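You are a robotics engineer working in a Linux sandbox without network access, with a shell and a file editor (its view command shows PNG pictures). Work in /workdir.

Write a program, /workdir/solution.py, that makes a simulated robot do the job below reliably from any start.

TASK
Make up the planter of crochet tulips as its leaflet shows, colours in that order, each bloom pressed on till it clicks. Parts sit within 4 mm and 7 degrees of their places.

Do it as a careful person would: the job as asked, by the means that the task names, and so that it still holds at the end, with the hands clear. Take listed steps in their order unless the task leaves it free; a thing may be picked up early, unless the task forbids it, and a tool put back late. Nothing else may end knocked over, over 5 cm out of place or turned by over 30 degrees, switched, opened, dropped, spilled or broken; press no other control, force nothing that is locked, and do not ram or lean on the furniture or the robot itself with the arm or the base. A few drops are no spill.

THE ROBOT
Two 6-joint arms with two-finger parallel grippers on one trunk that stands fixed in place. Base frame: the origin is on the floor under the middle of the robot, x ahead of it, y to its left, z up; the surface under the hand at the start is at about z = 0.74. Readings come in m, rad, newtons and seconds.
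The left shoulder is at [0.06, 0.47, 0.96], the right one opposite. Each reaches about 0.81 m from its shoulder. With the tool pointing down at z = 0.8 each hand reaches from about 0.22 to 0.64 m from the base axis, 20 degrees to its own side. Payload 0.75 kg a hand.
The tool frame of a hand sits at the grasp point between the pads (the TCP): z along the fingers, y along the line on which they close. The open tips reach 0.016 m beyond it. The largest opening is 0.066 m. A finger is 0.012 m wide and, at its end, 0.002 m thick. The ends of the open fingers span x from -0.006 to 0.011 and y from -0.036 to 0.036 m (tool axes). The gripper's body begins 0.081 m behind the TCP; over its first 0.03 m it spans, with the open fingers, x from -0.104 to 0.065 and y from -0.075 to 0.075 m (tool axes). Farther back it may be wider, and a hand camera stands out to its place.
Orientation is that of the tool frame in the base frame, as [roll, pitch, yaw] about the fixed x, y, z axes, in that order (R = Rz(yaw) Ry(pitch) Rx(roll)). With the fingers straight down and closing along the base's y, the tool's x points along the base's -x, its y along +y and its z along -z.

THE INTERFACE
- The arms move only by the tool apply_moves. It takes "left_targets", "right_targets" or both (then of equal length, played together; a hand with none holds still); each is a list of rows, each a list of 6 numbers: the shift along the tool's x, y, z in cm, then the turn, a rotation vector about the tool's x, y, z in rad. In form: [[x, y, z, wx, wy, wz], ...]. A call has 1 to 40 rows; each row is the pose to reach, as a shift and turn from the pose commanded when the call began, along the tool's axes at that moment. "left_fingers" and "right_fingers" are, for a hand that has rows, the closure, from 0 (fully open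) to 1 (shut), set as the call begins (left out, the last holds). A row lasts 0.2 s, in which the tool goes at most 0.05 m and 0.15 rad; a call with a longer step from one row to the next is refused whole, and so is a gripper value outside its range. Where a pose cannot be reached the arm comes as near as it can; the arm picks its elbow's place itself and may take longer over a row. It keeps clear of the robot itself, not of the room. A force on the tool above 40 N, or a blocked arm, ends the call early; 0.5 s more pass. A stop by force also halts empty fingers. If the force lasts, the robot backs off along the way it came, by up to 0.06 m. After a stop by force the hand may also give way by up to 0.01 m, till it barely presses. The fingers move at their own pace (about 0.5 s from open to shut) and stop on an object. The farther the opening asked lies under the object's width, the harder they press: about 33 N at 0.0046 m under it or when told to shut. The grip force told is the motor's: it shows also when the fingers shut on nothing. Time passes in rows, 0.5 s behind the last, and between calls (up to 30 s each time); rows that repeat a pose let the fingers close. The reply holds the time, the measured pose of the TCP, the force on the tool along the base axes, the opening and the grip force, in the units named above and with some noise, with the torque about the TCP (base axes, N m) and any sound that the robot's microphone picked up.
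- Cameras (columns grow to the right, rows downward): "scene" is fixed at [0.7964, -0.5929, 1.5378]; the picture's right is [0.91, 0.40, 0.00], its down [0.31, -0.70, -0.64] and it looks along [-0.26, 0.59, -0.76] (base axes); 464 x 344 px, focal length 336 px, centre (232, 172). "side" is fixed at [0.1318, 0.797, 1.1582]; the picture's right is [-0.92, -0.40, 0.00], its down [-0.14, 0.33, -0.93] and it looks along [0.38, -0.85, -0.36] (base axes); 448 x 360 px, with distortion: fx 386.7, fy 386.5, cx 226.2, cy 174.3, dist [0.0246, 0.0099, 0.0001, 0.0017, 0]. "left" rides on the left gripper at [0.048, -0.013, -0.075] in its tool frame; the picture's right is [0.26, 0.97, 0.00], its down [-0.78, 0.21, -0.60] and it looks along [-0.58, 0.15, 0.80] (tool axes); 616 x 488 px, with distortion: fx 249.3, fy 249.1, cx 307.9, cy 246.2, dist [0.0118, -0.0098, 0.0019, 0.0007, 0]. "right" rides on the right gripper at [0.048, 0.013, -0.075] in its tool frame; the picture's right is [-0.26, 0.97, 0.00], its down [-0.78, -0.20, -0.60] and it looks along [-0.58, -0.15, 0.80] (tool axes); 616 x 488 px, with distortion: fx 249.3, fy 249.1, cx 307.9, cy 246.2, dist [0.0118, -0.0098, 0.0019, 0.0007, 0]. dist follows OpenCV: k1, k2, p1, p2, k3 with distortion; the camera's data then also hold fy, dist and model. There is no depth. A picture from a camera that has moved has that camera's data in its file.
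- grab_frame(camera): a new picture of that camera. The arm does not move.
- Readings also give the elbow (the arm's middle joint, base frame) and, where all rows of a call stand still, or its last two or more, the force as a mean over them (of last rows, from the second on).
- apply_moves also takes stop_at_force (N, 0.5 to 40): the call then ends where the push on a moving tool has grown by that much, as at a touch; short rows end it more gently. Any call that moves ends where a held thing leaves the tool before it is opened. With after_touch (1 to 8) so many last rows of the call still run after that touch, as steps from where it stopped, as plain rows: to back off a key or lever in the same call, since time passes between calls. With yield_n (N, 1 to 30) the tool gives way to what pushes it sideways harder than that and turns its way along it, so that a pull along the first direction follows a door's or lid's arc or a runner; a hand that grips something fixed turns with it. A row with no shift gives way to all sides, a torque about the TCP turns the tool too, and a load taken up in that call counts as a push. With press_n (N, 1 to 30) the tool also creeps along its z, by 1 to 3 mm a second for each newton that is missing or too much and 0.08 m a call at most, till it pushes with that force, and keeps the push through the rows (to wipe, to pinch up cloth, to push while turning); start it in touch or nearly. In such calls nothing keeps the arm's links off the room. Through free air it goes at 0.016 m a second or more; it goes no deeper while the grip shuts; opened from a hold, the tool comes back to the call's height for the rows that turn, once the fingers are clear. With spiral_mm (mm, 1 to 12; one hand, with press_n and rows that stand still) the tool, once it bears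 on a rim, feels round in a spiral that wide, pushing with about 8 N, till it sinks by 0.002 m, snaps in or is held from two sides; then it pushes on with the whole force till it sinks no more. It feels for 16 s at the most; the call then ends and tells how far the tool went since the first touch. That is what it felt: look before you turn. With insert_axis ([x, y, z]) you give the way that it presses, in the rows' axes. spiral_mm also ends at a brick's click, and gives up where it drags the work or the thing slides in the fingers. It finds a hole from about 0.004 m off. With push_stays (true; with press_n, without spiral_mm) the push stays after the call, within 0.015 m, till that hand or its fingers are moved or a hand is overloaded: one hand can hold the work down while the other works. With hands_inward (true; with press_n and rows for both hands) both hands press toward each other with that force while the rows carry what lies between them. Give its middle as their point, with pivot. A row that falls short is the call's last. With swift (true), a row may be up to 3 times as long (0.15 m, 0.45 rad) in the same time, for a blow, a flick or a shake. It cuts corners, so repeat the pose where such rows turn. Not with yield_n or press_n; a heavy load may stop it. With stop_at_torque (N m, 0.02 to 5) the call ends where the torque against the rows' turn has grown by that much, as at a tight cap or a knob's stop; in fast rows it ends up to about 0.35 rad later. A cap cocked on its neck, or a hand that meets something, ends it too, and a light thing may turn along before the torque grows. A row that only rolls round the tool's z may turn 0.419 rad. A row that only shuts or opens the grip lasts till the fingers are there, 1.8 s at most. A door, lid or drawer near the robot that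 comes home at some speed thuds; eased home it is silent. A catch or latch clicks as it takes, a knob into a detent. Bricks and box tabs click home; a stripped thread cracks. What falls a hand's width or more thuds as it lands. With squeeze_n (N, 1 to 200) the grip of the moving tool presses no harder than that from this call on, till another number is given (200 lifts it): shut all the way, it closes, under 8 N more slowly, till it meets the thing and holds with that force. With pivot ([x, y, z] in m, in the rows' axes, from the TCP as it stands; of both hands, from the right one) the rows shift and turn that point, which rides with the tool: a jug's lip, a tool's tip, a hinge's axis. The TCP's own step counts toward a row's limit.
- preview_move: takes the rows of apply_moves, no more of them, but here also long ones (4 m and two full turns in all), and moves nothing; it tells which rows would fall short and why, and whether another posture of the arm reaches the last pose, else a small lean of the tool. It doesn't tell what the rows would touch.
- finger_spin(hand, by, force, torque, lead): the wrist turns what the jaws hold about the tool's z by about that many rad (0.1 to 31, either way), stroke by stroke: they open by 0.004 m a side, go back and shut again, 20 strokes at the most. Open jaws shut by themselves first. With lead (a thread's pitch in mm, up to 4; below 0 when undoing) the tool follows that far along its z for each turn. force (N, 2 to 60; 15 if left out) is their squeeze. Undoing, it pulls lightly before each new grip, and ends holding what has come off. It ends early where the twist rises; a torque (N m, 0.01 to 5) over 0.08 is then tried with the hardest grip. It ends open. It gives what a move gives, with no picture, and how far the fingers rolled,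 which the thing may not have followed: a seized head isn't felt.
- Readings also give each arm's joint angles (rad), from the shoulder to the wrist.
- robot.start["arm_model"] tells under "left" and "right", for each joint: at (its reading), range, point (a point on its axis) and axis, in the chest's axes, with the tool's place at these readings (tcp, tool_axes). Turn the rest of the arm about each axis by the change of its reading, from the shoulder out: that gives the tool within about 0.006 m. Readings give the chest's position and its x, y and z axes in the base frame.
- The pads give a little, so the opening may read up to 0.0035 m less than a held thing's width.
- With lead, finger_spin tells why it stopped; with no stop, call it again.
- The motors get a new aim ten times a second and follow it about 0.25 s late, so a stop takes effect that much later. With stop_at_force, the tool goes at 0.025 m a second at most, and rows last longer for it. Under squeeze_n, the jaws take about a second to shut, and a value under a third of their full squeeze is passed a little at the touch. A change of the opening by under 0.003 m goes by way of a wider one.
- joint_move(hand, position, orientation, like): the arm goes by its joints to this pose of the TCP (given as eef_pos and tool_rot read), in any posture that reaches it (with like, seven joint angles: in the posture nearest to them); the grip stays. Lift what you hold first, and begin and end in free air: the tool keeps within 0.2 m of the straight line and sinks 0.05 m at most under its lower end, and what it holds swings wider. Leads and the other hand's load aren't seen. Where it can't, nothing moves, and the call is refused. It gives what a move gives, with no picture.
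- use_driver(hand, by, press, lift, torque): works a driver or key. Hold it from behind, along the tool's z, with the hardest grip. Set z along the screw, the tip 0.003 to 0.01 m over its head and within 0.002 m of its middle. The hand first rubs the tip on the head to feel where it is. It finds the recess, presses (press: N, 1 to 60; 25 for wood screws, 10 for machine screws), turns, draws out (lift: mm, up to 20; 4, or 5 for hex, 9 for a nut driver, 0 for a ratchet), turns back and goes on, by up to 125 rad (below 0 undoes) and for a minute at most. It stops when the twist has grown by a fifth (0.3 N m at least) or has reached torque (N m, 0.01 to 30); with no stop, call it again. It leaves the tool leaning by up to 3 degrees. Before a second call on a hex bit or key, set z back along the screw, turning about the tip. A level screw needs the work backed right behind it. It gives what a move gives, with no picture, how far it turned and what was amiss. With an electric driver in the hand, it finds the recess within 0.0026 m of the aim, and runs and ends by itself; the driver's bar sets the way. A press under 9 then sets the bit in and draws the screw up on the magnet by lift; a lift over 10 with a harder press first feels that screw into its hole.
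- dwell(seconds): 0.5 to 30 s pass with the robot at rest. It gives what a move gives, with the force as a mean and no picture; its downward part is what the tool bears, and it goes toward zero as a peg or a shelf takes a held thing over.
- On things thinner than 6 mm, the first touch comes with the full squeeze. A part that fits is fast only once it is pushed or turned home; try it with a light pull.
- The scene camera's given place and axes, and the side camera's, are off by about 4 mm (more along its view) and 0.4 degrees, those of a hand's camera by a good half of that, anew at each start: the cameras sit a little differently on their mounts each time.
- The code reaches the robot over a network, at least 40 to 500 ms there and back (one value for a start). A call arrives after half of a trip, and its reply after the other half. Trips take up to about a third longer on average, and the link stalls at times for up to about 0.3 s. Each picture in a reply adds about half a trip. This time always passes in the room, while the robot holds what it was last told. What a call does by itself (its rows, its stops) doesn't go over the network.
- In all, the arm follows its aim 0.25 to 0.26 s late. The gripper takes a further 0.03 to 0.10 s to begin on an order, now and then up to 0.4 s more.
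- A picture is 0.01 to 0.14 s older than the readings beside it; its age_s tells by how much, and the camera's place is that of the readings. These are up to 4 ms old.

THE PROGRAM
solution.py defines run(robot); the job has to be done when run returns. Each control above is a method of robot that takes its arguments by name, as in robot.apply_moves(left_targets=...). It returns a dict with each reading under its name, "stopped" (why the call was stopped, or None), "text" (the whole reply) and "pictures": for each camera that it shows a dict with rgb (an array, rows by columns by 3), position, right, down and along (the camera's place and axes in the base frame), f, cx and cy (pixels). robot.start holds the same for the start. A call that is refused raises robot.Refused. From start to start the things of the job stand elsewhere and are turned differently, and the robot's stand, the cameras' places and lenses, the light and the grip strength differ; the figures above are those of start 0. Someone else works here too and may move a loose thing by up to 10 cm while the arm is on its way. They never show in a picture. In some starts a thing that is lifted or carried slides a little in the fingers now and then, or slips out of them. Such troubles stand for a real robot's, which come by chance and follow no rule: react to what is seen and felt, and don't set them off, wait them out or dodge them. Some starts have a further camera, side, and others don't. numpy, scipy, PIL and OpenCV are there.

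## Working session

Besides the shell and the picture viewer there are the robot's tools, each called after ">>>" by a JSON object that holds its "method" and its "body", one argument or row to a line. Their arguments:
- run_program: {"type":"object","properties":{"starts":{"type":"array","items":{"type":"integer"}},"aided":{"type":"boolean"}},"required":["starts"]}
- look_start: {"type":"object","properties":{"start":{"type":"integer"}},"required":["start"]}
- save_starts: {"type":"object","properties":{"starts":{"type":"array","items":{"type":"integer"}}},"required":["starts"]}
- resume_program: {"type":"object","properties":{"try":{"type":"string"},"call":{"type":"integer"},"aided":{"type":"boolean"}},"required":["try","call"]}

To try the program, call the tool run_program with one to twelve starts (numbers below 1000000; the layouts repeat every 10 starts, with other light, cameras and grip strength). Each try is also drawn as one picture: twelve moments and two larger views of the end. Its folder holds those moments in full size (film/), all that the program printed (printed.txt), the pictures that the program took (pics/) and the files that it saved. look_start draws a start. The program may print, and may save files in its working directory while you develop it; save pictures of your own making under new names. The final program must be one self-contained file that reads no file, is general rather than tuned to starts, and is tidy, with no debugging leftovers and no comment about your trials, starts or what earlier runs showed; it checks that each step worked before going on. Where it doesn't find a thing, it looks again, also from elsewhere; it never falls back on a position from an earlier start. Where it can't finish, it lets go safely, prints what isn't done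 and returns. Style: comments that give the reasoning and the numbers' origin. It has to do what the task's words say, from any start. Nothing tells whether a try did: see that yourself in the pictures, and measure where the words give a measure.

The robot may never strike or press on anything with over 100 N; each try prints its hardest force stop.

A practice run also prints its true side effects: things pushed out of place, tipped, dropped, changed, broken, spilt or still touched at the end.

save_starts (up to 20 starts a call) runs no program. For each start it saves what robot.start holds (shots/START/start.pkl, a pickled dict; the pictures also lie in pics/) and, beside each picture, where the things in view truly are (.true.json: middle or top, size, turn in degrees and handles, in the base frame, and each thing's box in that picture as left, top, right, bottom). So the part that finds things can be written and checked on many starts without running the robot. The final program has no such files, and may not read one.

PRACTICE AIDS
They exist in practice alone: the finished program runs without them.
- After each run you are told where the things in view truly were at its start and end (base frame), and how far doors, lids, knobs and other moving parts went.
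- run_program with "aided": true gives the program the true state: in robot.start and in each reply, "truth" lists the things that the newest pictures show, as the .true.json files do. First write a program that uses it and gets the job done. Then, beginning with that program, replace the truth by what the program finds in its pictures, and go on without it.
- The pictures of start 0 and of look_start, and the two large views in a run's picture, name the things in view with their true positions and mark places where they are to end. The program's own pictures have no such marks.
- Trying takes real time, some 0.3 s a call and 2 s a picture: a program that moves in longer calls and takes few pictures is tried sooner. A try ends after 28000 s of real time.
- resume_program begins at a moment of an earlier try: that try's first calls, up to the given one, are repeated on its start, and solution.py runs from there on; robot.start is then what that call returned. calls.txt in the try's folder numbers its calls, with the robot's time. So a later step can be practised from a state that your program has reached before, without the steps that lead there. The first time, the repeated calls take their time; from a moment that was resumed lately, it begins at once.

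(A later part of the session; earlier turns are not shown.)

```bash
cd /workdir; cat src/70_handling.py
```

```text
# ----------------------------------------------------------------------------
# Handling: taking a part, setting it down, fitting it, dragging the planter
# ----------------------------------------------------------------------------

# The task allows 4 mm and 7 degrees; the rest is left for the error of measuring.
PLACE_LIMIT, TURN_LIMIT = 3 * MM, 5 * DEG


def misfit(kind, pose, seat):
    """How far a part is off its seat, as a share of what is allowed."""
    turned = length(rotvec_of(kind.like(pose, seat).R @ seat.R.T))
    return max(length(pose.p - seat.p) / PLACE_LIMIT, turned / TURN_LIMIT)


class Worker(Bench):
    def measure(self, part, views, shift_mm=4):
        """Place a part more exactly. If the views don't confirm it, it is lost."""
        guess = self.guess(part, shift_mm)
        fit([guess], views, 2 * shift_mm * MM)
        if guess.agreement < SEEN_WELL:
            (self.planter if part.fitted else part).lost = True
            raise Trouble(f"the {part.kind.name} is not where it was")
        self.update(part, guess.pose)

    def held_guess(self, arm):
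        """A guess that a part sits in the fingers as it did. It may swing about the line on which they close."""
        tool, part = arm.tool, arm.held
        pose, across = tool @ arm.grip, tool.R[:, 1]
        ahead = unit(np.cross(across, pose.R[:, 2]))
        frame = Pose(tool.place(PINCH), np.c_[ahead, across, np.cross(ahead, across)])
        swivel = 8 if part.kind is LEAVES_KIND else 1
        return Guess(part.kind.shape, pose, spread((2.5, 1.2, 2.5), (1.5, 4, swivel)), frame, *self.around(part))

    def measure_grip(self, arm, views):
        guess = self.held_guess(arm)
        fit([guess], views, 5 * MM)
        if guess.agreement > SEEN_WELL:
            arm.grip = arm.tool.inverse() @ guess.pose

    def grasp(self, part, move):
        """Shut a hand on a part, after a last look at it."""
        arm, kind, hold = move.arm, part.kind, move.hold
        self.park(arm.other)
        if not arm.aim_known:
            self.park(arm)
        self.go(arm, arm.chain.solve(backed_off(move.source @ hold.tool, kind.approach)), hold.opening(WIDE))
        self.measure(part, [self.look(arm)])
        source = kind.like(part.pose, move.source)
        tool = source @ hold.tool
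        try:
            arm.straight(backed_off(tool, np.multiply(kind.approach, 0.35)))
            arm.straight(tool, stride=0.005)
            if arm.settle(tool.place(PINCH), PINCH, 1 * MM) > 3 * MM:
                raise Trouble(f"something keeps the hand from the {kind.name}")
            grip = arm.tool.inverse() @ source
            arm.fingers(0)
            if abs(arm.opening - hold.width) > min(3 * MM, hold.width / 2):
                raise Trouble(f"the hand missed the {kind.name}")
        except Trouble:
            part.lost = not part.fitted
            arm.fingers(hold.opening(WIDE))
            arm.straight(backed_off(arm.tool, kind.approach))
            raise
        # The jaws draw the part to their middle.
        arm.held, arm.hold = part, hold
        arm.grip = grip.shifted([0, -grip.place(hold.tool.place(PINCH))[1], 0])

    def take(self, part, move):
        arm = move.arm
        self.grasp(part, move)
        arm.straight(arm.tool.shifted(UP * part.kind.lift), stride=0.006)
        self.measure_grip(arm, [self.look(arm)])

    def let_go(self, arm):
        part = arm.release()
        arm.fingers(arm.opening + LOOSE)
        arm.straight(backed_off(arm.tool, WITHDRAWAL), stride=0.006)
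        return part

    def set_down(self, arm, target):
        self.go(arm, arm.chain.solve(target.shifted(UP * SETTING_RISE) @ arm.grip.inverse()))
        self.measure_grip(arm, [self.look(arm)])
        arm.straight(target.shifted(UP * 4 * MM) @ arm.grip.inverse(), stride=0.005, relax=False)
        arm.lower(arm.grip.p, target.p, 2, 3 * MM)
        part = self.let_go(arm)
        part.pose = target
        self.measure(part, [self.look(arm)])

    def drag(self, move, path):
        """Slide the planter, which is too heavy to lift, through these poses."""
        arm = move.arm
        self.grasp(self.planter, move)
        try:
            now = arm.tool
            arm.follow(arm.chain.solve(path @ path[0].inverse() @ now), stride=0.006, learn=False)
        finally:
            if arm.held:
                self.let_go(arm)
        self.measure(self.planter, [self.look(arm), self.watch(arm.other, self.planter.pose.place(
            PAD_KIND.tips + 46 * MM * UP), [], 0.25, [self.planter])], 6)

    def sight(self, arm, slot, way):
        """Measure the held part and what is to take it in the same pictures, from two sides or more.

        The other arm looks on from where it is clear of the tool poses in way.
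        """
        kind, host = slot.kind, slot.below.part
        mouth = slot.pose.place(kind.tips + UP * kind.depth)
        shown = {STEM_KIND: 10 * MM, PLANTER_KIND: 46 * MM}.get(host.kind, 0)  # how much of the host below its mouth
        points = np.vstack([mouth + UP * rise for rise in (-shown, kind.gap, kind.gap + 8 * MM)])
        nearest = 0.11 + 0.8 * length(kind.tips).max()
        eyes, views = [arm.chain.camera(arm.q).p], []
        for attempt in range(3):
            views.append(self.watch(arm.other, points, eyes, nearest, [host, self.planter], arm.chain.solve(stacked(way))))
            eyes.append(views[-1].pose.p)
            if not attempt:
                views.append(self.look(arm))
            held, below = self.held_guess(arm), self.guess(host, 2.5)
            fit([held, below], views, 5 * MM)
            doubt = max(np.hypot(held.doubt(tip), below.doubt(host.pose.local(point)))
                        for tip, point in zip(kind.tips, mouth))
            if min(held.agreement, below.agreement) > SEEN_WELL and doubt < 2 * kind.aim:
                break
        if below.agreement < SEEN_WELL:
            self.planter.lost = True
            raise Trouble(f"the place for the {kind.name} is not where it was")
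        if held.agreement < SEEN_WELL:
            raise Trouble(f"the {kind.name} can't be made out in the fingers")
        arm.grip = arm.tool.inverse() @ held.pose
        self.update(host, below.pose)

    def fit_in(self, arm, slot, target):
        """Put the held part in its slot, turned as in target, and let go of it there."""
        kind = slot.kind

        def tool(rise):
            return kind.like(slot.pose, target) @ standing(0, 0, z=rise) @ arm.grip.inverse()

        self.go(arm, arm.chain.solve(tool(kind.hover)))
        for _ in range(3):
            self.sight(arm, slot, [tool(kind.hover), tool(0), backed_off(tool(0), WITHDRAWAL)])
            if misfit(kind, arm.tool @ arm.grip, slot.pose.shifted(UP * kind.hover)) < 2:
                break
            arm.straight(tool(kind.hover), stride=0.004)
        try:
            arm.come_down_to(tool(kind.depth + 3 * MM), arm.grip.place(kind.tips), kind.aim)
            arm.slide(-6 * MM * UP, 2 * MM)
            self.push_home(arm, slot)
        except Trouble:
            if arm.held:
                rise = (slot.pose.p - (arm.tool @ arm.grip).p)[2] + kind.hover
                arm.straight(arm.tool.shifted(UP * rise), stride=0.005, learn=False)
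            raise
        self.leave(arm, slot)

    def push_home(self, arm, slot):
        """Push the held part down till it clicks, if it is a bloom, or else is seen to be on its seat."""
        kind, snaps = slot.kind, self.link.snaps
        clicks = kind in BLOOM_KINDS.values()

        def clicked():
            return clicks and self.link.snaps > snaps

        for _ in range(3):  # a part may slide up in the fingers, and then has to go deeper
            arm.lower(arm.grip.p, slot.pose.p, kind.force, max(kind.depth / 8, 3 * MM), clicked)
            if clicked():
                return
            expected = arm.tool @ arm.grip
            self.measure_grip(arm, [self.look(arm), self.look(arm.other)])
            if (arm.tool @ arm.grip).p[2] - expected.p[2] < 1.5 * MM:
                break
        if clicks or (arm.tool @ arm.grip).p[2] - slot.pose.p[2] > PLACE_LIMIT:
            raise Trouble(f"the {kind.name} did not go home")

    def leave(self, arm, slot):
        """Let go of a part in its slot, and see that it stays as it should."""
        part = self.let_go(arm)
        part.pose = leftward(part.pose) if part is self.pad else part.kind.like(part.pose, slot.pose)
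        slot.part, part.fitted = part, True
        views = [self.look(arm), self.look(arm.other)]
        while not self.check(slot, views):
            if len(views) > 3:
                slot.part, part.fitted, part.lost = None, False, True
                raise Trouble(f"the {part.kind.name} has not stayed in its place")
            views.append(self.watch(arm.other, part.skin[::20], [view.pose.p for view in views], 0.15, [part]))
        self.park(arm.other)

    def check(self, slot, views):
        """Measure the part in a slot and note whether it sits well. Returns whether the views showed it."""
        part = slot.part
        for yaw in (0, 20, -20, 45, -45, 75, -75) if part.kind is LEAVES_KIND else (0,):  # leaves turn at a touch
            guess = self.guess(part, 2)
            guess.pose = guess.pose @ standing(0, 0, yaw * DEG, 0)
            fit([guess], views, 4 * MM)
            if guess.agreement > SEEN_WELL:
                part.pose = part.kind.like(guess.pose, part.pose)
                slot.done = misfit(part.kind, part.pose, slot.pose) < 1
                return True
        return False

    def adjust(self, slot, move):
        """Take hold of a part that is in its slot, but askew or too high, and put it right."""
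        arm, kind = move.arm, slot.kind
        self.grasp(slot.part, move)
        try:
            self.measure_grip(arm, [self.look(arm)])
            goal = kind.like(slot.pose, move.source)
            rise = (arm.tool @ arm.grip).p[2] - goal.p[2] + 3 * MM
            arm.straight(goal.shifted(UP * rise) @ arm.grip.inverse(), stride=0.003, relax=False)
            self.push_home(arm, slot)
        finally:
            if arm.held:
                self.leave(arm, slot)
```

```bash
cd /workdir; cat src/42_kinds.py src/30_arm.py
```

```text
# ----------------------------------------------------------------------------
# The kinds of parts: how they may lie, be held and be fitted
# ----------------------------------------------------------------------------

PINCH = np.array([2, 0, 7]) * MM  # the middle of the fingers' pads, in the tool frame
UPRIGHT = standing(0, 0, z=0)


@dataclass
class Hold:
    tool: Pose  # in the part's frame
    width: float  # what the opening reads
    dislike: float = 0.0
    fits: bool = True  # false if it serves only to move the part about on the table

    @property
    def tilt(self):
        return round(np.arccos(-self.tool.R[2, 2]) / DEG)

    def opening(self, spare):
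        return min(self.width + spare, FULL_OPENING)


def pinch(point_mm, width_mm, tilt, heading=0, bank=0, **options):
    """The hold at a point of a part, with the tool leaning so (degrees) and banked about the part's x."""
    R = about(0, bank * DEG) @ leaning(heading * DEG, tilt * DEG)
    return Hold(Pose(np.multiply(point_mm, MM) - R @ PINCH, R), width_mm * MM, **options)


def lying(shape, middle_mm, down=(1, 0, 0)):
    """The pose in which a shape lies on the face that is met going down from its centre of mass."""
    faces = ConvexHull(shape.corners).equations
    closing = np.maximum(faces[:, :3] @ down, 1e-9)
    face = faces[np.argmin(-(faces @ [0, 0, middle_mm * MM, 1]) / closing)]
    return Pose(-face[3] * UP, swing(face[:3], -UP))


@dataclass(eq=False)
class Kind:
    name: str
    shape: Solid
    turns: int  # in how many turns about its z it looks the same (24 stands for round)
    rests: list  # its poses on the table, the usual one first
    holds: list = ()
    seat: float = 0.0  # height of its foot over the origin of what takes it
    depth: float = 0.0  # how far it slides from the first touch to the seat
    gap: float = 14 * MM  # it is measured so far above its opening: clear of it, yet close to it in the pictures
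    force: float = 0.0  # the push (N) that seats it
    tips: np.ndarray = field(default_factory=lambda: np.zeros((1, 3)))  # the points that must hit the opening
    aim: float = 0.5 * MM  # and how well: a third of their play
    lift: float = 30 * MM  # how far it is lifted straight up when it is picked
    approach: tuple = (50 * MM, 10 * MM)  # the open hand comes from so far above and behind
    resting_cost: float = 2.5  # a rest on the table is worth avoiding as much as a strained posture

    @property
    def round(self):
        return self.turns > 2

    @property
    def hover(self):
        return self.depth + self.gap

    def turned(self, pose):
        """All poses in which the part looks as it does in pose; for a lying one, the first has y level."""
        up = pose.R[..., 2, :]
        first = np.arctan2(up[..., 1], up[..., 0]) * self.round * (np.abs(up[..., 2]) < 0.9)
        angles = first[..., None] + 2 * np.pi * np.arange(self.turns) / self.turns
        return Pose(pose.p[..., None, :], pose.R[..., None, :, :]) @ standing(0, 0, angles, 0)

    def like(self, pose, model):
        """The pose that looks like pose and is nearest to model."""
        if self.round:
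            return Pose(pose.p, swing(model.R[:, 2], pose.R[:, 2]) @ model.R)
        poses = self.turned(pose)
        return poses[np.argmax(poses.R[:, :, 0] @ model.R[:, 0])]


# Seats and depths: the planter's floor is 8 mm thick and its rim 46 mm high; the
# pad's holes are 36.5 mm deep; a stem is 135 mm long, the last 12 mm being its pin.
# The pad is pinched by its top 13 mm, which stay above the rim. The fingers must
# lean by 40 degrees or more to keep the hand off a stem that rises above them.
# Tilts of 90 degrees and more serve for a part that has fallen over.
PLANTER_KIND = Kind("planter", PLANTER, 2, [UPRIGHT],
                    [pinch((along, wall, 38), 7.8, tilt, heading, dislike=(along / 45) ** 2)
                     for along in range(-100, 101, 20) for wall in (-34.6, 34.6)
                     for tilt in (15, 30, 40) for heading in (0, 180)], lift=0)
RACK_KIND = Kind("rack", RACK, 2, [UPRIGHT])
PAD_KIND = Kind("pad", PAD, 2, [UPRIGHT],
                [pinch((along, 0, height), 57.8, tilt, dislike=(along / 50) ** 2) for along in range(20, -81, -20)
                 for height, tilt in ((49.5, 10), (50.5, 25), (51, 36), (51, 45))],
                seat=8 * MM, depth=38 * MM, gap=60 * MM,  # nearer, it would hide the planter
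                force=6, tips=np.array([(-140, 0, 0), (140, 0, 0)]) * MM, aim=0.9 * MM)
STEM_KIND = Kind("stem", STEM, 24, [UPRIGHT.shifted(6 * MM * UP), lying(STEM, 60)],
                 [pinch((0, 0, height), 5.6, tilt, dislike=(height - 54) / 50)
                  for height in (54, 70) for tilt in (38, 45, 53, 62)],
                 seat=16 * MM, depth=36.5 * MM, force=5, lift=45 * MM, approach=(10 * MM, 45 * MM), resting_cost=12)
# A leaf pair's sleeve can be pinched only with the blades between the jaws. One that
# faces the wrong way for that is first moved by a blade, which slopes by 22 degrees.
LEAVES_KIND = Kind("leaf pair", LEAVES, 2, [UPRIGHT, lying(LEAVES, 24)],
                   [pinch((0, 0, 17), 17.5, tilt, 90) for tilt in (10, 25, 36, 40, 45, 52)]
                   + [pinch((0, 0, 17), 17.5, tilt, 90 + askew, dislike=1) for tilt in (45, 52) for askew in (-12, 12)]
                   + [pinch((0, 17.5, 46), 2.5, tilt, heading, -22, dislike=0.5, fits=False)
                      for tilt in (45, 55, 65, 72, 90) for heading in (0, 180)],
                   seat=36.5 * MM, depth=98.5 * MM, force=4, aim=0.8 * MM, approach=(50 * MM, 25 * MM))
TOADSTOOL_KIND = Kind("toadstool", TOADSTOOL, 24, [UPRIGHT, lying(TOADSTOOL, 40), lying(TOADSTOOL, 40, UP)],
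                      [pinch((0, 0, 44), 32.5, tilt, dislike=abs(tilt - 45) / 100)
                       for tilt in (10, 25, 35, 45, 55, 65, 90, 130)],
                      seat=32.5 * MM, depth=20 * MM, force=5, resting_cost=5)
BLOOM_KINDS = {colour: Kind(colour + " bloom", shape, 24, [UPRIGHT, lying(shape, 20), lying(shape, 20, UP)],
                            [pinch((0, 0, 24), 33, tilt, dislike=abs(tilt - 35) / 100)
                             for tilt in (10, 25, 35, 45, 52, 90, 135)]
                            + [pinch((0, 0, 28), 33, tilt, heading, dislike=0.3) for tilt in (56, 62) for heading in (0, 7.5)],
                            seat=123 * MM, depth=12 * MM, force=14, aim=0.7 * MM)
               for colour, shape in BLOOMS.items()}


def leftward(pose):
    """The planter or the pad turned end for end if need be, so that its first hole is on the robot's left."""
    return pose @ standing(0, 0, np.pi * (pose.R[..., 1, 0] < 0), 0)


@dataclass(eq=False)
class Part:
    kind: Kind
    pose: Pose = None  # where it was last seen
    lost: bool = True
    fitted: bool = False

    @property
    def skin(self):
        return self.pose.place(self.kind.shape.skin)

    def met(self, eye, rays, swell=0.0):
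        """How far along each ray from eye the part is met (inf if it is missed)."""
        shape, eye, rays = self.kind.shape, self.pose.local(eye), rays @ self.pose.R
        met, to_middle = np.full(len(rays), np.inf), shape.middle - eye
        near = to_middle @ to_middle - (rays @ to_middle) ** 2 < (shape.radius + swell) ** 2
        if near.any():
            met[near] = shape.entries(eye, rays[near], swell).min(1)
        return met


@dataclass(eq=False)
class Slot:
    """A place in the finished planter: on the part in the slot below, shifted by offset."""
    kind: Kind
    below: object = None
    offset: tuple = (0, 0)
    part: Part = None
    done: bool = False  # its part has been seen to sit well

    def over(self, pose):
        return pose @ standing(*self.offset, z=self.kind.seat)

    @property
    def pose(self):
        return self.over(self.below.part.pose)

    def planned(self, site):
        """Its pose with the planter at site."""
        return self.over(self.below.planned(site)) if self.below else site


# ----------------------------------------------------------------------------
# Moving a soft, sticky arm precisely
# ----------------------------------------------------------------------------

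class Trouble(Exception):
    """A step that did not work; the caller may look again and retry."""


class Hopeless(Exception):
    """The job can't be finished."""


FULL_OPENING = 66 * MM

# A joint rests below its aim by SAG for each N m of weight on it, and friction
# holds it back by STICK plus STICK_BY_LOAD for each N m. It yields by GIVE for
# each N m of a push. All are in rad, measured as aim minus reading.
SAG = np.array([0, 3.0, 2.9, 16, 12, 0]) * 1e-3
STICK = np.array([4.0, 3.5, 3.0, 2, 2, 4]) * 1e-3
STICK_BY_LOAD = np.array([0, 1.3, 1.2, 0, 0, 0]) * 1e-3
GIVE = np.array([3.0, 4.0, 3.7, 16, 11, 40]) * 1e-3


class Arm:
    """One arm, steered through the aims of its joints so as to allow for their lag."""

    def __init__(self, link, side):
        self.link, self.side = link, side
        self.chain = Chain(link.robot.start, side)
        self.update(link.robot.start)
        self.trim = np.zeros((2, 6))  # learnt lag beyond the model, going down and going up
        self.lose_aim()
        # Parked, the hand hangs in front of its shoulder, 0.3 m above the table.
        self.parked = self.chain.solve(Pose(self.chain.shoulder + [0.24, 0, 0.09], leaning(0, 0.1)))
        self.held = None  # the part in the fingers
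        self.grip = None  # its pose in the tool frame
        self.hold = None  # and how it was taken

    def update(self, reply):
        self.q = self.chain.read(reply, self.side)
        self.opening = reply[self.side + "_gripper_width"]

    @property
    def tool(self):
        return self.chain.tool(self.q)

    @property
    def other(self):
        return next(arm for arm in self.link.arms.values() if arm is not self)

    @property
    def load(self):
        """Points of the held part in the tool frame, or None."""
        skin = self.held and self.held.kind.shape.skin
        return self.held and self.grip.place(skin[::1 + len(skin) // 600])

    def learn_camera(self, views):
        """Find the fingers in this camera's pictures; they are its grey card."""
        brightest = np.max([view.rgb.max(2) for view in views], axis=0)
        always_dark = (brightest < 0.45 * np.percentile(brightest, 75)).astype(np.uint8)
        core = cv2.erode(always_dark, np.ones((9, 9))) > 0
        self.grey = np.mean([view.rgb[core].mean(0) for view in views], axis=0)
        self.finger_pixels = cv2.dilate(always_dark, np.ones((13, 13))) > 0

    def aims(self, q, way=0):
        """The aims that bring the joints to q, going up (way 1), down (-1) or resting (0)."""
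        load = self.chain.weight_torque(q)
        trim = (self.trim[0] * (1 - way) + self.trim[1] * (1 + way)) / 2
        return q - SAG * load + way * (STICK + STICK_BY_LOAD * np.abs(load)) + trim

    def lose_aim(self):
        """Rows count from the commanded pose, which after a stop can only be guessed."""
        self.aim, self.aim_known = self.aims(self.q), False

    def regain_aim(self):
        """joint_move takes an absolute pose, so it makes the commanded pose known again."""
        aim = self.aims(self.q)
        pose = self.chain.nominal(aim)
        try:
            reply = self.link.call("joint_move", hand=self.side, position=pose.p.tolist(),
                                   orientation=Rotation.from_matrix(pose.R).as_euler("xyz").tolist(),
                                   like=np.insert(aim * self.chain.sign, 2, 0.0).tolist())
        except self.link.robot.Refused:
            return
        self.aim, self.aim_known = aim, not reply["stopped"]

    def _rows(self, poses, **options):
        """Command poses of the faultless arm's tool, 40 at the most."""
        rows = self.chain.nominal(self.aim).inverse() @ poses
        reply = self.link.call("apply_moves", **options, **{
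            self.side + "_targets": np.c_[rows.p * 100, rotvec_of(rows.R).round(9)].tolist()})
        self.aim = self.chain.solve_nominal(poses[-1])
        if reply["stopped"]:
            self.lose_aim()
        self.check_grip()
        if reply["stopped"]:
            raise Trouble(f"the {self.side} arm was stopped: {reply['stopped']}")

    def check_grip(self):
        if self.held and self.opening < self.hold.width / 2:
            part = self.release()
            part.lost = True
            raise Trouble(f"the {part.kind.name} slipped out of the fingers")

    def release(self):
        """Note that the held part is held no longer."""
        part, self.held = self.held, None
        part.pose = self.tool @ self.grip
        return part

    def send(self, aims):
        lead_in = int(np.abs(aims[0] - self.aim).max() / 0.03)
        aims = np.vstack([np.linspace(self.aim, aims[0], lead_in + 2)[1:-1], aims])
        for first in range(0, len(aims), 40):
            self._rows(self.chain.nominal(aims[first:first + 40]))

    def _paced(self, path, stride):
        """The path cut into rows within their limits, with a gentle start and end."""
        pose = self.chain.nominal(path)
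        effort = np.max([length(np.diff(pose.p, axis=0)) / stride,
                         length(rotvec_of(pose.R[1:] @ transposed(pose.R[:-1]))) / 0.11,
                         np.abs(np.diff(path, axis=0)).max(1) / 0.15], axis=0)
        done = np.r_[0, np.cumsum(effort + 1e-9)]
        rows = np.arange(np.ceil(done[-1]) + 1) + 0.5
        share = np.cumsum(np.minimum(1, np.minimum(rows, rows[::-1])))
        marks = np.r_[0, share / share[-1]] * done[-1]
        return np.stack([np.interp(marks, done, joint) for joint in path.T], axis=1)

    def follow(self, path, stride=0.03, relax=True, learn=True):
        """Go through these postures, by stride a row.

        A joint that is held by friction slowly creeps on to its aim, so at the
        end the aims are relaxed to the middle of the friction band.
        """
        path = self._paced(np.vstack([self.q, path]), stride)
        way = np.clip(np.diff(path, axis=0) / 0.05e-3, -1, 1)
        aims = self.aims(path[1:], way)
        self.send(np.vstack([aims, aims[-1], aims[-1]] + [self.aims(path[-1])] * relax))
        miss = path[-1] - self.q
        if np.abs(miss).max() > 0.08:  # far more than friction and load explain
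            self.lose_aim()
            raise Trouble(f"the {self.side} arm did not arrive")
        if learn:
            lesson = np.clip(miss, -0.01, 0.01) * (np.abs(way[-1]) == 1)
            self.trim += lesson * (0.3 + 0.15 * np.outer([-1, 1], way[-1]))
            self.trim = np.clip(self.trim, -0.03, 0.03)

    def straight(self, goal, stride=0.01, **options):
        path = self.chain.solve(self.tool.toward(goal, np.linspace(0, 1, 16)[1:]))
        if not self.chain.possible(path).all() or np.abs(np.diff(path, axis=0)).max() > 0.5:
            raise Trouble(f"the {self.side} arm can't go straight there")
        self.follow(path, stride, **options)

    def slide(self, shift, stride=0.003):
        """Shift the aim without any turn, which would add a jitter of some mrad."""
        rows = int(np.clip(np.ceil(length(shift) / stride), 2, 39))
        share = np.r_[np.arange(1, rows + 1), rows] / rows
        self._rows(self.chain.nominal(self.aim).shifted(share[:, None] * shift))

    def _speeds(self, point):
        """How a point that rides with the tool moves with each joint."""
        J = self.chain.jacobian(self.q + self.chain.errors[OFFSETS])
        return J[:3] - cross_matrix(self.tool.R @ point) @ J[3:]

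    def settle(self, goal, point, tolerance, tries=5):
        """Nudge the arm till a point that rides with the tool is at goal.

        Each joint is taken as a hinge with play: it stays put till its aim has
        left the friction band. The band is taken narrow so as to fall short.
        """
        for _ in range(tries):
            wanted, shift = goal - self.tool.place(point), np.zeros(3)
            if length(wanted) < tolerance:
                break
            low = np.minimum(self.aims(self.q, -0.8), self.aim)
            high = np.maximum(self.aims(self.q, 0.8), self.aim)
            by_shift, speeds = np.linalg.inv(self.chain.jacobian(self.aim))[:, :3], self._speeds(point)
            for _ in range(60):
                aim = self.aim + by_shift @ shift
                shift += 0.6 * (wanted - speeds @ (aim - np.clip(aim, low, high)))
            self.slide(shift)
        return length(goal - self.tool.place(point))

    def come_down_to(self, pose, points, tolerance):
        """Arrive at pose from above with these points of the tool on their plumb lines.

        Each arrival scatters by about 1 mm, but the readings show by how much,
        and from there a short way straight down drifts by only a third of that.
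        So the hand bobs up and comes down again till an arrival is good.
        """
        bias = np.zeros(3)
        for attempt in range(14):
            bob = pose.shifted(bias + np.outer([8, 4, 0], UP) * MM)
            self.follow(self.chain.solve(bob), stride=0.004, relax=False, learn=attempt % 4 == 0)
            miss = pose.place(points) - self.tool.place(points)
            if length(miss[:, :2]).max() < tolerance * (1 + attempt / 10) and abs(miss[:, 2].mean()) < 1.5 * MM:
                return
            bias += 0.5 * miss.mean(0) * (attempt % 4 > 0)

    def lower(self, point, bottom, force, step, done=lambda: False):
        """Take a point of the tool straight down to bottom, pushing with force at the most.

        Aiming deeper would make a blocked tool skid sideways, as the joints give
        unequally. So the way that is owed is turned into a force, and each joint
        is given its own share of that force.
        """
        start, lag = self.tool, self.aim - self.aims(self.q)
        top = start.place(point)
        wanted, drift = top[2], np.zeros(3)
        while not done():
            at, speeds = self.tool.place(point), self._speeds(point)
            owed = max(at[2] - wanted, 0)
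            push = owed / (speeds[2] ** 2 @ GIVE)
            if push > force or at[2] < bottom[2] - 2 * MM:
                break
            advance = np.clip(at[2] - bottom[2], 3 * MM, step)
            wanted -= advance
            drift[:2] += 0.5 * np.clip(bottom - at, -2 * MM, 2 * MM)[:2]
            drift = np.clip(drift, -4 * MM, 4 * MM)
            q = self.chain.solve(start.shifted(drift + UP * (wanted + owed - top[2])))
            aim = self.aims(q) + lag - GIVE * speeds[2] * push
            self.send(np.array([(self.aim + aim) / 2, aim, aim]))
        self.send(np.array([self.aims(self.q)] * 2))

    def fingers(self, opening, squeeze=200):
        closure = float(np.clip(1 - opening / FULL_OPENING, 0, 1))
        self._rows(self.chain.nominal(self.aim[None]), squeeze_n=squeeze, **{self.side + "_fingers": closure})

    def look(self):
        picture = self.link.call("grab_frame", camera=self.side)["pictures"][self.side]
        for arm in (self, self.other):
            arm.check_grip()
        return View(picture, self, self.other)

    def looking(self, eye, at, lift=20 * DEG):
        """Tool poses from which the camera at eye sees at, lift off the fingers' direction.

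        The open fingers hide the sides of the picture from about 22 degrees on.
        """
        gaze = unit(at - eye)
        R = leaning(np.arctan2(gaze[..., 1], gaze[..., 0]), np.arccos(-gaze[..., 2]) - lift)
        return Pose(eye - apply(R, self.chain.mount().p), R)


class Link:
    """The robot's two arms, kept up to date by every reply."""

    def __init__(self, robot):
        self.robot = robot
        self.snaps = 0  # how many clicks the microphone has heard
        self.arms = {side: Arm(self, side) for side in ("left", "right")}

    def call(self, name, **arguments):
        reply = getattr(self.robot, name)(**arguments)
        self.snaps += sum("snap" in line or "click" in line
                          for line in reply["text"].splitlines() if line.startswith("heard"))
        for arm in self.arms.values():
            if arm.side + "_eef_pos" in reply:
                arm.update(reply)
        return reply
```

```bash
cd /workdir; cat src/15_colours.py src/17_shapes.py src/40_fitting.py
```

```text
# ----------------------------------------------------------------------------
# Colours
# ----------------------------------------------------------------------------

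# Each material's range of hue (degrees), saturation and brightness, in a picture
# that is balanced so that the dark grey fingers read FINGER_GREY. The last that
# fits wins.
FINGER_GREY = 0.17
MATERIALS = {
    "other": ((-180, 180), (0, 1), (0, 9)),
    "white": ((-180, 180), (0, 0.2), (0.36, 9)),
    "dark": ((-180, 180), (0, 1), (0, 0.36)),
    "table": ((-180, -120), (0.1, 0.45), (0.3, 9)),
    "purple": ((-115, -60), (0.33, 1), (0.1, 9)),
    "pink": ((-55, -10), (0.24, 0.7), (0.25, 9)),
    "soil": ((10, 34), (0.33, 1), (0.07, 0.62)),
    "clay": ((4, 20), (0.3, 1), (0.25, 9)),
    "wood": ((27, 52), (0.22, 0.7), (0.42, 9)),
    "red": ((-12, 7), (0.56, 1), (0.15, 9)),
    "yellow": ((38, 66), (0.62, 1), (0.2, 9)),
    "green": ((68, 160), (0.28, 1), (0.09, 9)),
}
COLOUR = {name: k for k, name in enumerate([*MATERIALS, "hidden"])}


def label_colours(rgb, grey, hands):
    """The index of each pixel's material.

    grey is how this camera shows its fingers; hands masks where a hand may be.
    """
    balanced = cv2.GaussianBlur(rgb.astype(np.float32), (0, 0), 0.6) * np.float32(FINGER_GREY / grey)
    hsv = cv2.cvtColor(balanced, cv2.COLOR_RGB2HSV)
    hsv[..., 0] = wrap(hsv[..., 0], 360)
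    labels = np.zeros(rgb.shape[:2], np.uint8)
    for k, ranges in enumerate(MATERIALS.values()):
        low, high = np.array(ranges, float).T
        labels[cv2.inRange(hsv, low, high) > 0] = k
    # Where red is burnt out, white paper takes on the table's hue.
    burnt = cv2.dilate(cv2.blur(rgb[..., 0], (3, 3)), np.ones((7, 7))) > 244
    labels[burnt & (labels == COLOUR["table"])] = COLOUR["white"]
    labels[hands & (hsv[..., 2] < 0.55) & (labels <= COLOUR["table"])] = COLOUR["hidden"]
    return labels


# ----------------------------------------------------------------------------
# Shapes of the parts and of the hand. Their sizes are in mm, taken from close-ups.
# ----------------------------------------------------------------------------

class Solid:
    """A body made of convex pieces, each given as (its materials, its corners in mm)."""

    def __init__(self, pieces, spacing=2.5 * MM):
        self.spacing = spacing
        self.hulls = [ConvexHull(np.array(corners, float) * MM) for _, corners in pieces]
        self.corners = np.vstack([hull.points[hull.vertices] for hull in self.hulls])
        self.middle = (self.corners.min(0) + self.corners.max(0)) / 2
        self.radius = length(self.corners - self.middle).max()
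        self.accepts = np.array([[name in names.split() for name in COLOUR] for names, _ in pieces])
        faces = [np.unique(hull.equations.round(6), axis=0) for hull in self.hulls]
        self.first = np.r_[0, np.cumsum([len(face) for face in faces])[:-1]]
        self.normals, self.offsets = np.vstack(faces)[:, :3], np.vstack(faces)[:, 3]
        self.flat = np.array([np.ptp(hull.points[:, 2]) < 0.5 * MM for hull in self.hulls])

    def gaps(self, points):
        """Distance of points from each piece: below 0 inside, a little short off corners."""
        return np.maximum.reduceat(points @ self.normals.T + self.offsets, self.first, axis=-1)

    def gap(self, points):
        return self.gaps(points).min(-1)

    def entries(self, eye, rays, swell=0.0):
        """How far along each ray from eye each piece is met (inf if it is missed)."""
        closing = -(rays @ self.normals.T)
        way = (eye @ self.normals.T + self.offsets - swell) / np.where(np.abs(closing) < 1e-9, 1e-9, closing)
        enter = np.maximum.reduceat(np.where(closing > -1e-9, way, -np.inf), self.first, axis=-1)
        leave = np.minimum.reduceat(np.where(closing > -1e-9, np.inf, way), self.first, axis=-1)
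        return np.where((enter < leave) & (leave > 0), enter, np.inf)

    @cached_property
    def creases(self):
        """Points along all edges: place, edge (one share of it), both faces' normals, piece."""
        found = []
        for piece, hull in enumerate(self.hulls):
            for i, neighbours in enumerate(hull.neighbors):
                for j in neighbours[neighbours > i]:
                    normals = hull.equations[[i, j], :3]
                    if length(normals[0] - normals[1]) > 1e-4:
                        a, b = hull.points[np.intersect1d(hull.simplices[i], hull.simplices[j])]
                        count = int(np.ceil(length(b - a) / self.spacing))
                        found += [(a + (b - a) * (k + 0.5) / count, (b - a) / count, normals, piece)
                                  for k in range(count)]
        return [np.array(column) for column in zip(*found)]

    def outline(self, eye):
        """The silhouette seen from eye: points, outward directions, lengths and pieces."""
        points, edges, normals, piece = self.creases
        facing = apply(normals, eye - points) > 0
        rim = (facing[:, 0] != facing[:, 1]) & self.accepts.any(1)[piece]
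        points, edges, normals, piece = points[rim], edges[rim], normals[rim], piece[rim]
        across = np.cross(edges, unit(points - eye))
        outward = unit(across) * np.sign((across * normals.sum(1)).sum(1))[:, None]
        rays = points + 0.7 * MM * outward - eye
        met = self.entries(eye, unit(rays))[:, ~self.flat].min(1, initial=np.inf)
        # A flat piece is a mark on the others: only what lies before it spoils its rim.
        free = np.where(self.flat[piece], met > length(rays) - 3 * MM, np.isinf(met))
        return points[free], outward[free], length(across[free]), piece[free]

    @cached_property
    def skin(self):
        """Points all over the surface, about 4 mm apart."""
        random = np.random.default_rng(0)
        points = [self.corners]
        for hull in self.hulls:
            for triangle in hull.points[hull.simplices]:
                longest = length(triangle - np.roll(triangle, 1, axis=0)).max()
                area = length(np.cross(*(triangle[1:] - triangle[0]))) / 2
                points.append(random.dirichlet([1] * 3, int(area / MM ** 2 / 2 + longest / MM)) @ triangle)
        points = np.vstack(points)
        points = points[self.gap(points) > -0.3 * MM]
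        return points[np.unique(np.floor(points / (4 * MM)), axis=0, return_index=True)[1]]


def lathe(*profile, at=(0, 0), sides=20):
    """Corners of a turned piece, from (radius, height) pairs."""
    angles = 2 * np.pi * np.arange(sides) / sides
    grown = 1 + (np.pi / sides) ** 2 / 6  # the polygon is as wide as the circle on average
    return [(at[0] + grown * r * np.cos(a), at[1] + grown * r * np.sin(a), z) for r, z in profile for a in angles]


def block(x, y, z):
    return list(itertools.product(x, y, z))


def slab(long, wide, z, bevel=0.0):
    """A block about the z axis, with its upright edges bevelled."""
    a, b = long / 2, wide / 2
    return block((-a, a), (bevel - b, b - bevel), z) + block((bevel - a, a - bevel), (-b, b), z)


def blades():
    """A leaf pair's two blades; each station is (outward, height, width)."""
    stations = [(9.4, 20, 12.5), (13.5, 36, 18.4), (21.6, 56, 16), (33.3, 71, 6)]
    return [[(x * w / 2, side * (y + thick), z) for y, z, w in pair for x in (-1, 1) for thick in (-1, 1)]
            for side in (-1, 1) for pair in zip(stations, stations[1:])]


HOLES = np.array([(125 - 50 * k, 8 * (-1) ** (k + 1), 52.5) for k in range(6)]) * MM

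PLANTER = Solid([("clay", slab(301, 69, (0,), 6) + slab(309, 77, (4, 43.5), 6.5) + slab(304, 72, (46,), 6))], 7 * MM)
EYELET_RINGS = [("wood", lathe((7.6, 52.3), (7.6, 52.5), at=hole / MM, sides=16)) for hole in HOLES]
EYELETS = Solid(EYELET_RINGS)  # all that shows well of the pad once it is in the planter
PAD = Solid([("soil dark", slab(287, 55, (0, 52.3)) + slab(290, 58, (4, 50)))] + EYELET_RINGS, 7 * MM)
RACK = Solid([("wood other soil dark white", slab(260, 50, (0, 30), 2))], 7 * MM)
STEM = Solid([("wood", lathe((1.75, 0), (3.25, 7), (3.25, 22), sides=12)),
              ("green", lathe((3.3, 22), (3.3, 121.5), sides=12)),
              ("", lathe((1.8, 121.5), (1.8, 135), sides=8))])
LEAVES = Solid([("green", corners)
                for corners in [lathe((12, 0), (12, 4.5)), lathe((9.2, 4.5), (9.2, 25))] + blades()])
TOADSTOOL = Solid([("wood", lathe((1.75, 0), (3.25, 7), (3.25, 20), sides=12)),
                   ("white", lathe((9.7, 20), (8.2, 39))),
                   ("red", lathe((15.3, 39), (16.8, 43), (15.1, 50), (8.6, 56), (2.7, 59)))])
BLOOMS = {colour: Solid([("green", lathe((10, 0), (12.5, 4))),
                         (colour, lathe((12.6, 4), (16.3, 12), (17.1, 22), (15.9, 33), (13.8, 40)))])
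          for colour in ("red", "yellow", "purple", "white", "pink")}

# The hand in the tool frame. FINGER is the one on the +y side with the jaws shut.
FINGER = Solid([("", block((-1, 10), (0, 2), (16, 8)) + block((-26, 27), (3, 29), (-45, -81)))])
HAND_BODY = Solid([("", block((42, 66), (-35, 35), (-100, -69))),  # the camera
                   ("", block((-38, 42), (-75, 75), (-100, -75))),  # the fingers' rail
                   ("", block((-104, -38), (-30, 30), (-135, -85))),  # the bracket on top
                   ("", block((-38, 38), (-40, 40), (-235, -100)))])  # motor and wrist


def hand_entry(tool, opening, eye, rays, swell=0.0, body=True):
    """How far along each ray from eye a hand is met (inf if it is missed)."""
    eye, rays = tool.local(eye), rays @ tool.R
    met = [FINGER.entries(eye * mirror - [0, opening / 2, 0], rays * mirror, swell)
           for mirror in np.array([[1, 1, 1], [1, -1, 1]])]
    return np.concatenate(met + [HAND_BODY.entries(eye, rays, swell)] * body, axis=-1).min(-1)


# ----------------------------------------------------------------------------
# Measuring parts: their outlines are fitted to the colour edges in the pictures
# ----------------------------------------------------------------------------

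@dataclass
class Guess:
    """Where a shape is thought to be, and by how much that may be off.

    spread holds the likely shifts along and turns about the axes of frame (by
    default the base's axes at the shape's origin). The parts in screens may hide
    some of the shape; those in rivals have its colour, and spoil its outline from behind too.
    """
    shape: Solid
    pose: Pose
    spread: np.ndarray
    frame: Pose = None
    screens: list = ()
    rivals: list = ()
    agreement: float = 0.0  # after a fit: the share of its outline that the pictures confirm
    shown: float = 0.0  # and how long the confirmed outline is, in all views together
    covariance: np.ndarray = None

    def __post_init__(self):
        self.frame = self.frame or Pose(self.pose.p, np.eye(3))

    def doubt(self, point):
        """After a fit: the standard error of a point of the shape, in the worst level direction."""
        lever = self.frame.local(self.pose.place(point))
        J = (self.frame.R @ np.c_[np.eye(3), -cross_matrix(lever)])[:2]
        return np.sqrt(np.linalg.eigvalsh(J @ self.covariance @ J.T)[-1])


def spread(shift_mm, turn_degrees):
    return np.r_[np.broadcast_to(shift_mm, 3) * MM, np.broadcast_to(turn_degrees, 3) * DEG]


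@dataclass
class Trace:
    """The part of an outline that no hand hides, and how far out its edge is seen (or nan)."""
    points: np.ndarray
    outward: np.ndarray
    span: np.ndarray
    piece: np.ndarray
    pixel: np.ndarray
    offset: np.ndarray


def trace(guess, view, reach, fine):
    """Look across the outline, up to reach each way, for where the piece's colour ends."""
    points, outward, span, piece = guess.shape.outline(guess.pose.local(view.pose.p))
    points, outward = guess.pose.place(points), outward @ guess.pose.R.T
    rays, usable = unit(points - view.pose.p), np.ones(len(points), bool)
    for part in guess.screens:
        usable &= part.met(view.pose.p, rays, 1.5 * MM) > (1 if part in guess.rivals else length(points - view.pose.p))
    points, outward, span, piece = points[usable], outward[usable], span[usable], piece[usable]
    pixel, at = view.pixel_size(points), view.project(points)
    across = (view.project(points + 0.1 * MM * outward) - at) / (0.1 * MM)
    pace = np.maximum(reach / 10, 0.45 * pixel)
    ticks = np.arange(-14.5, 15)
    labels = view.labels_at(at[:, None] + (pace[:, None] * ticks)[..., None] * across[:, None])
    own, hidden = guess.shape.accepts[piece[:, None], labels], labels == COLOUR["hidden"]

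    def windows(flags):
        return np.lib.stride_tricks.sliding_window_view(flags, 5, axis=1).mean(-1)

    places = ticks[5:-4] - 0.5
    drop = windows(own)[:, :-5] - windows(own)[:, 5:] - 2 * windows(hidden)[:, 5:]
    best = (drop - 0.02 * np.abs(places)).argmax(1)
    found = drop[np.arange(len(best)), best] > 0.5
    offset = np.where(found, places[best] * pace, np.nan)
    if fine and found.any():
        offset[found] = sharpen(view, at[found], across[found], offset[found])
    plain = found | ~hidden[:, 10:20].any(1)
    return Trace(points[plain], outward[plain], span[plain], piece[plain], pixel[plain], offset[plain])


def sharpen(view, at, across, offset):
    """Place edges to a fraction of a pixel: add up how much of the inner colour lies across each."""
    ticks = np.linspace(-2.75, 2.75, 12)
    pixel = 1 / length(across)
    for _ in range(3):
        places = offset[:, None] + pixel[:, None] * ticks
        colours = view.colours_at(at[:, None] + places[..., None] * across[:, None])
        outer = colours[:, -2:].mean(1)
        contrast = colours[:, :2].mean(1) - outer
        share = apply(colours[:, 2:-2] - outer[:, None], contrast) / (length(contrast)[:, None] ** 2 + 1)
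        offset = offset + pixel * np.clip((np.clip(share, -0.2, 1.2) - 0.5).sum(1) / 2, -1, 1)
    return np.where(length(contrast) > 12, offset, np.nan)


def fit(guesses, views, reach=8 * MM):
    """Move the guesses till their outlines lie on the edges in all views.

    Each view may turn by the 2 mrad that calibration leaves open. Shapes that are
    fitted together share that error, so it drops out of the way between them.
    """
    count = 6 * len(guesses)
    scale = np.r_[np.concatenate([guess.spread for guess in guesses]), [2e-3] * 3 * len(views)]
    starts, x = [guess.frame.inverse() @ guess.pose for guess in guesses], np.zeros(len(scale))
    reaches = list(reach * 0.7 ** np.arange(max(np.log(reach / (2 * MM)) / np.log(1 / 0.7), 1))) + [0] * 3
    for reach in reaches:
        normal, slope = np.diag(scale ** -2), -x / scale ** 2
        for k, guess in enumerate(guesses):
            seen = guess.shown = 0.0
            for j, view in enumerate(views):
                edge = trace(guess, view, max(reach, 2 * MM), fine=not reach)
                seen += edge.span.sum()
                found = np.isfinite(edge.offset)
                points, outward, span = edge.points[found], edge.outward[found], edge.span[found]
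                facing = outward @ guess.frame.R
                J = np.c_[facing, np.cross(guess.frame.local(points) - x[6 * k:6 * k + 3], facing),
                          np.cross(points - view.pose.p, outward)]
                index = np.r_[6 * k:6 * k + 6, count + 3 * j:count + 3 * j + 3]
                miss = edge.offset[found] - J[:, 6:] @ x[index[6:]]
                # An edge is good to half a pixel, and stitches make it 0.4 mm rough.
                noise = np.hypot(0.5 * edge.pixel[found], 0.4 * MM)
                weight = span / (4 * MM) / noise ** 2 / (1 + (miss / (1.5 * noise + reach / 2)) ** 2) ** 2
                normal[np.ix_(index, index)] += J.T * weight @ J
                slope[index] += J.T * weight @ miss
                guess.shown += span[np.abs(miss) < 2 * noise].sum()
            guess.agreement = guess.shown / (seen + 10 * MM)
        covariance = np.linalg.inv(normal)
        x += covariance @ slope
        for k, guess in enumerate(guesses):
            own = slice(6 * k, 6 * k + 6)
            guess.pose = guess.frame @ Pose(x[own][:3], turn(x[own][3:])) @ starts[k]
            guess.covariance = covariance[own, own]
```

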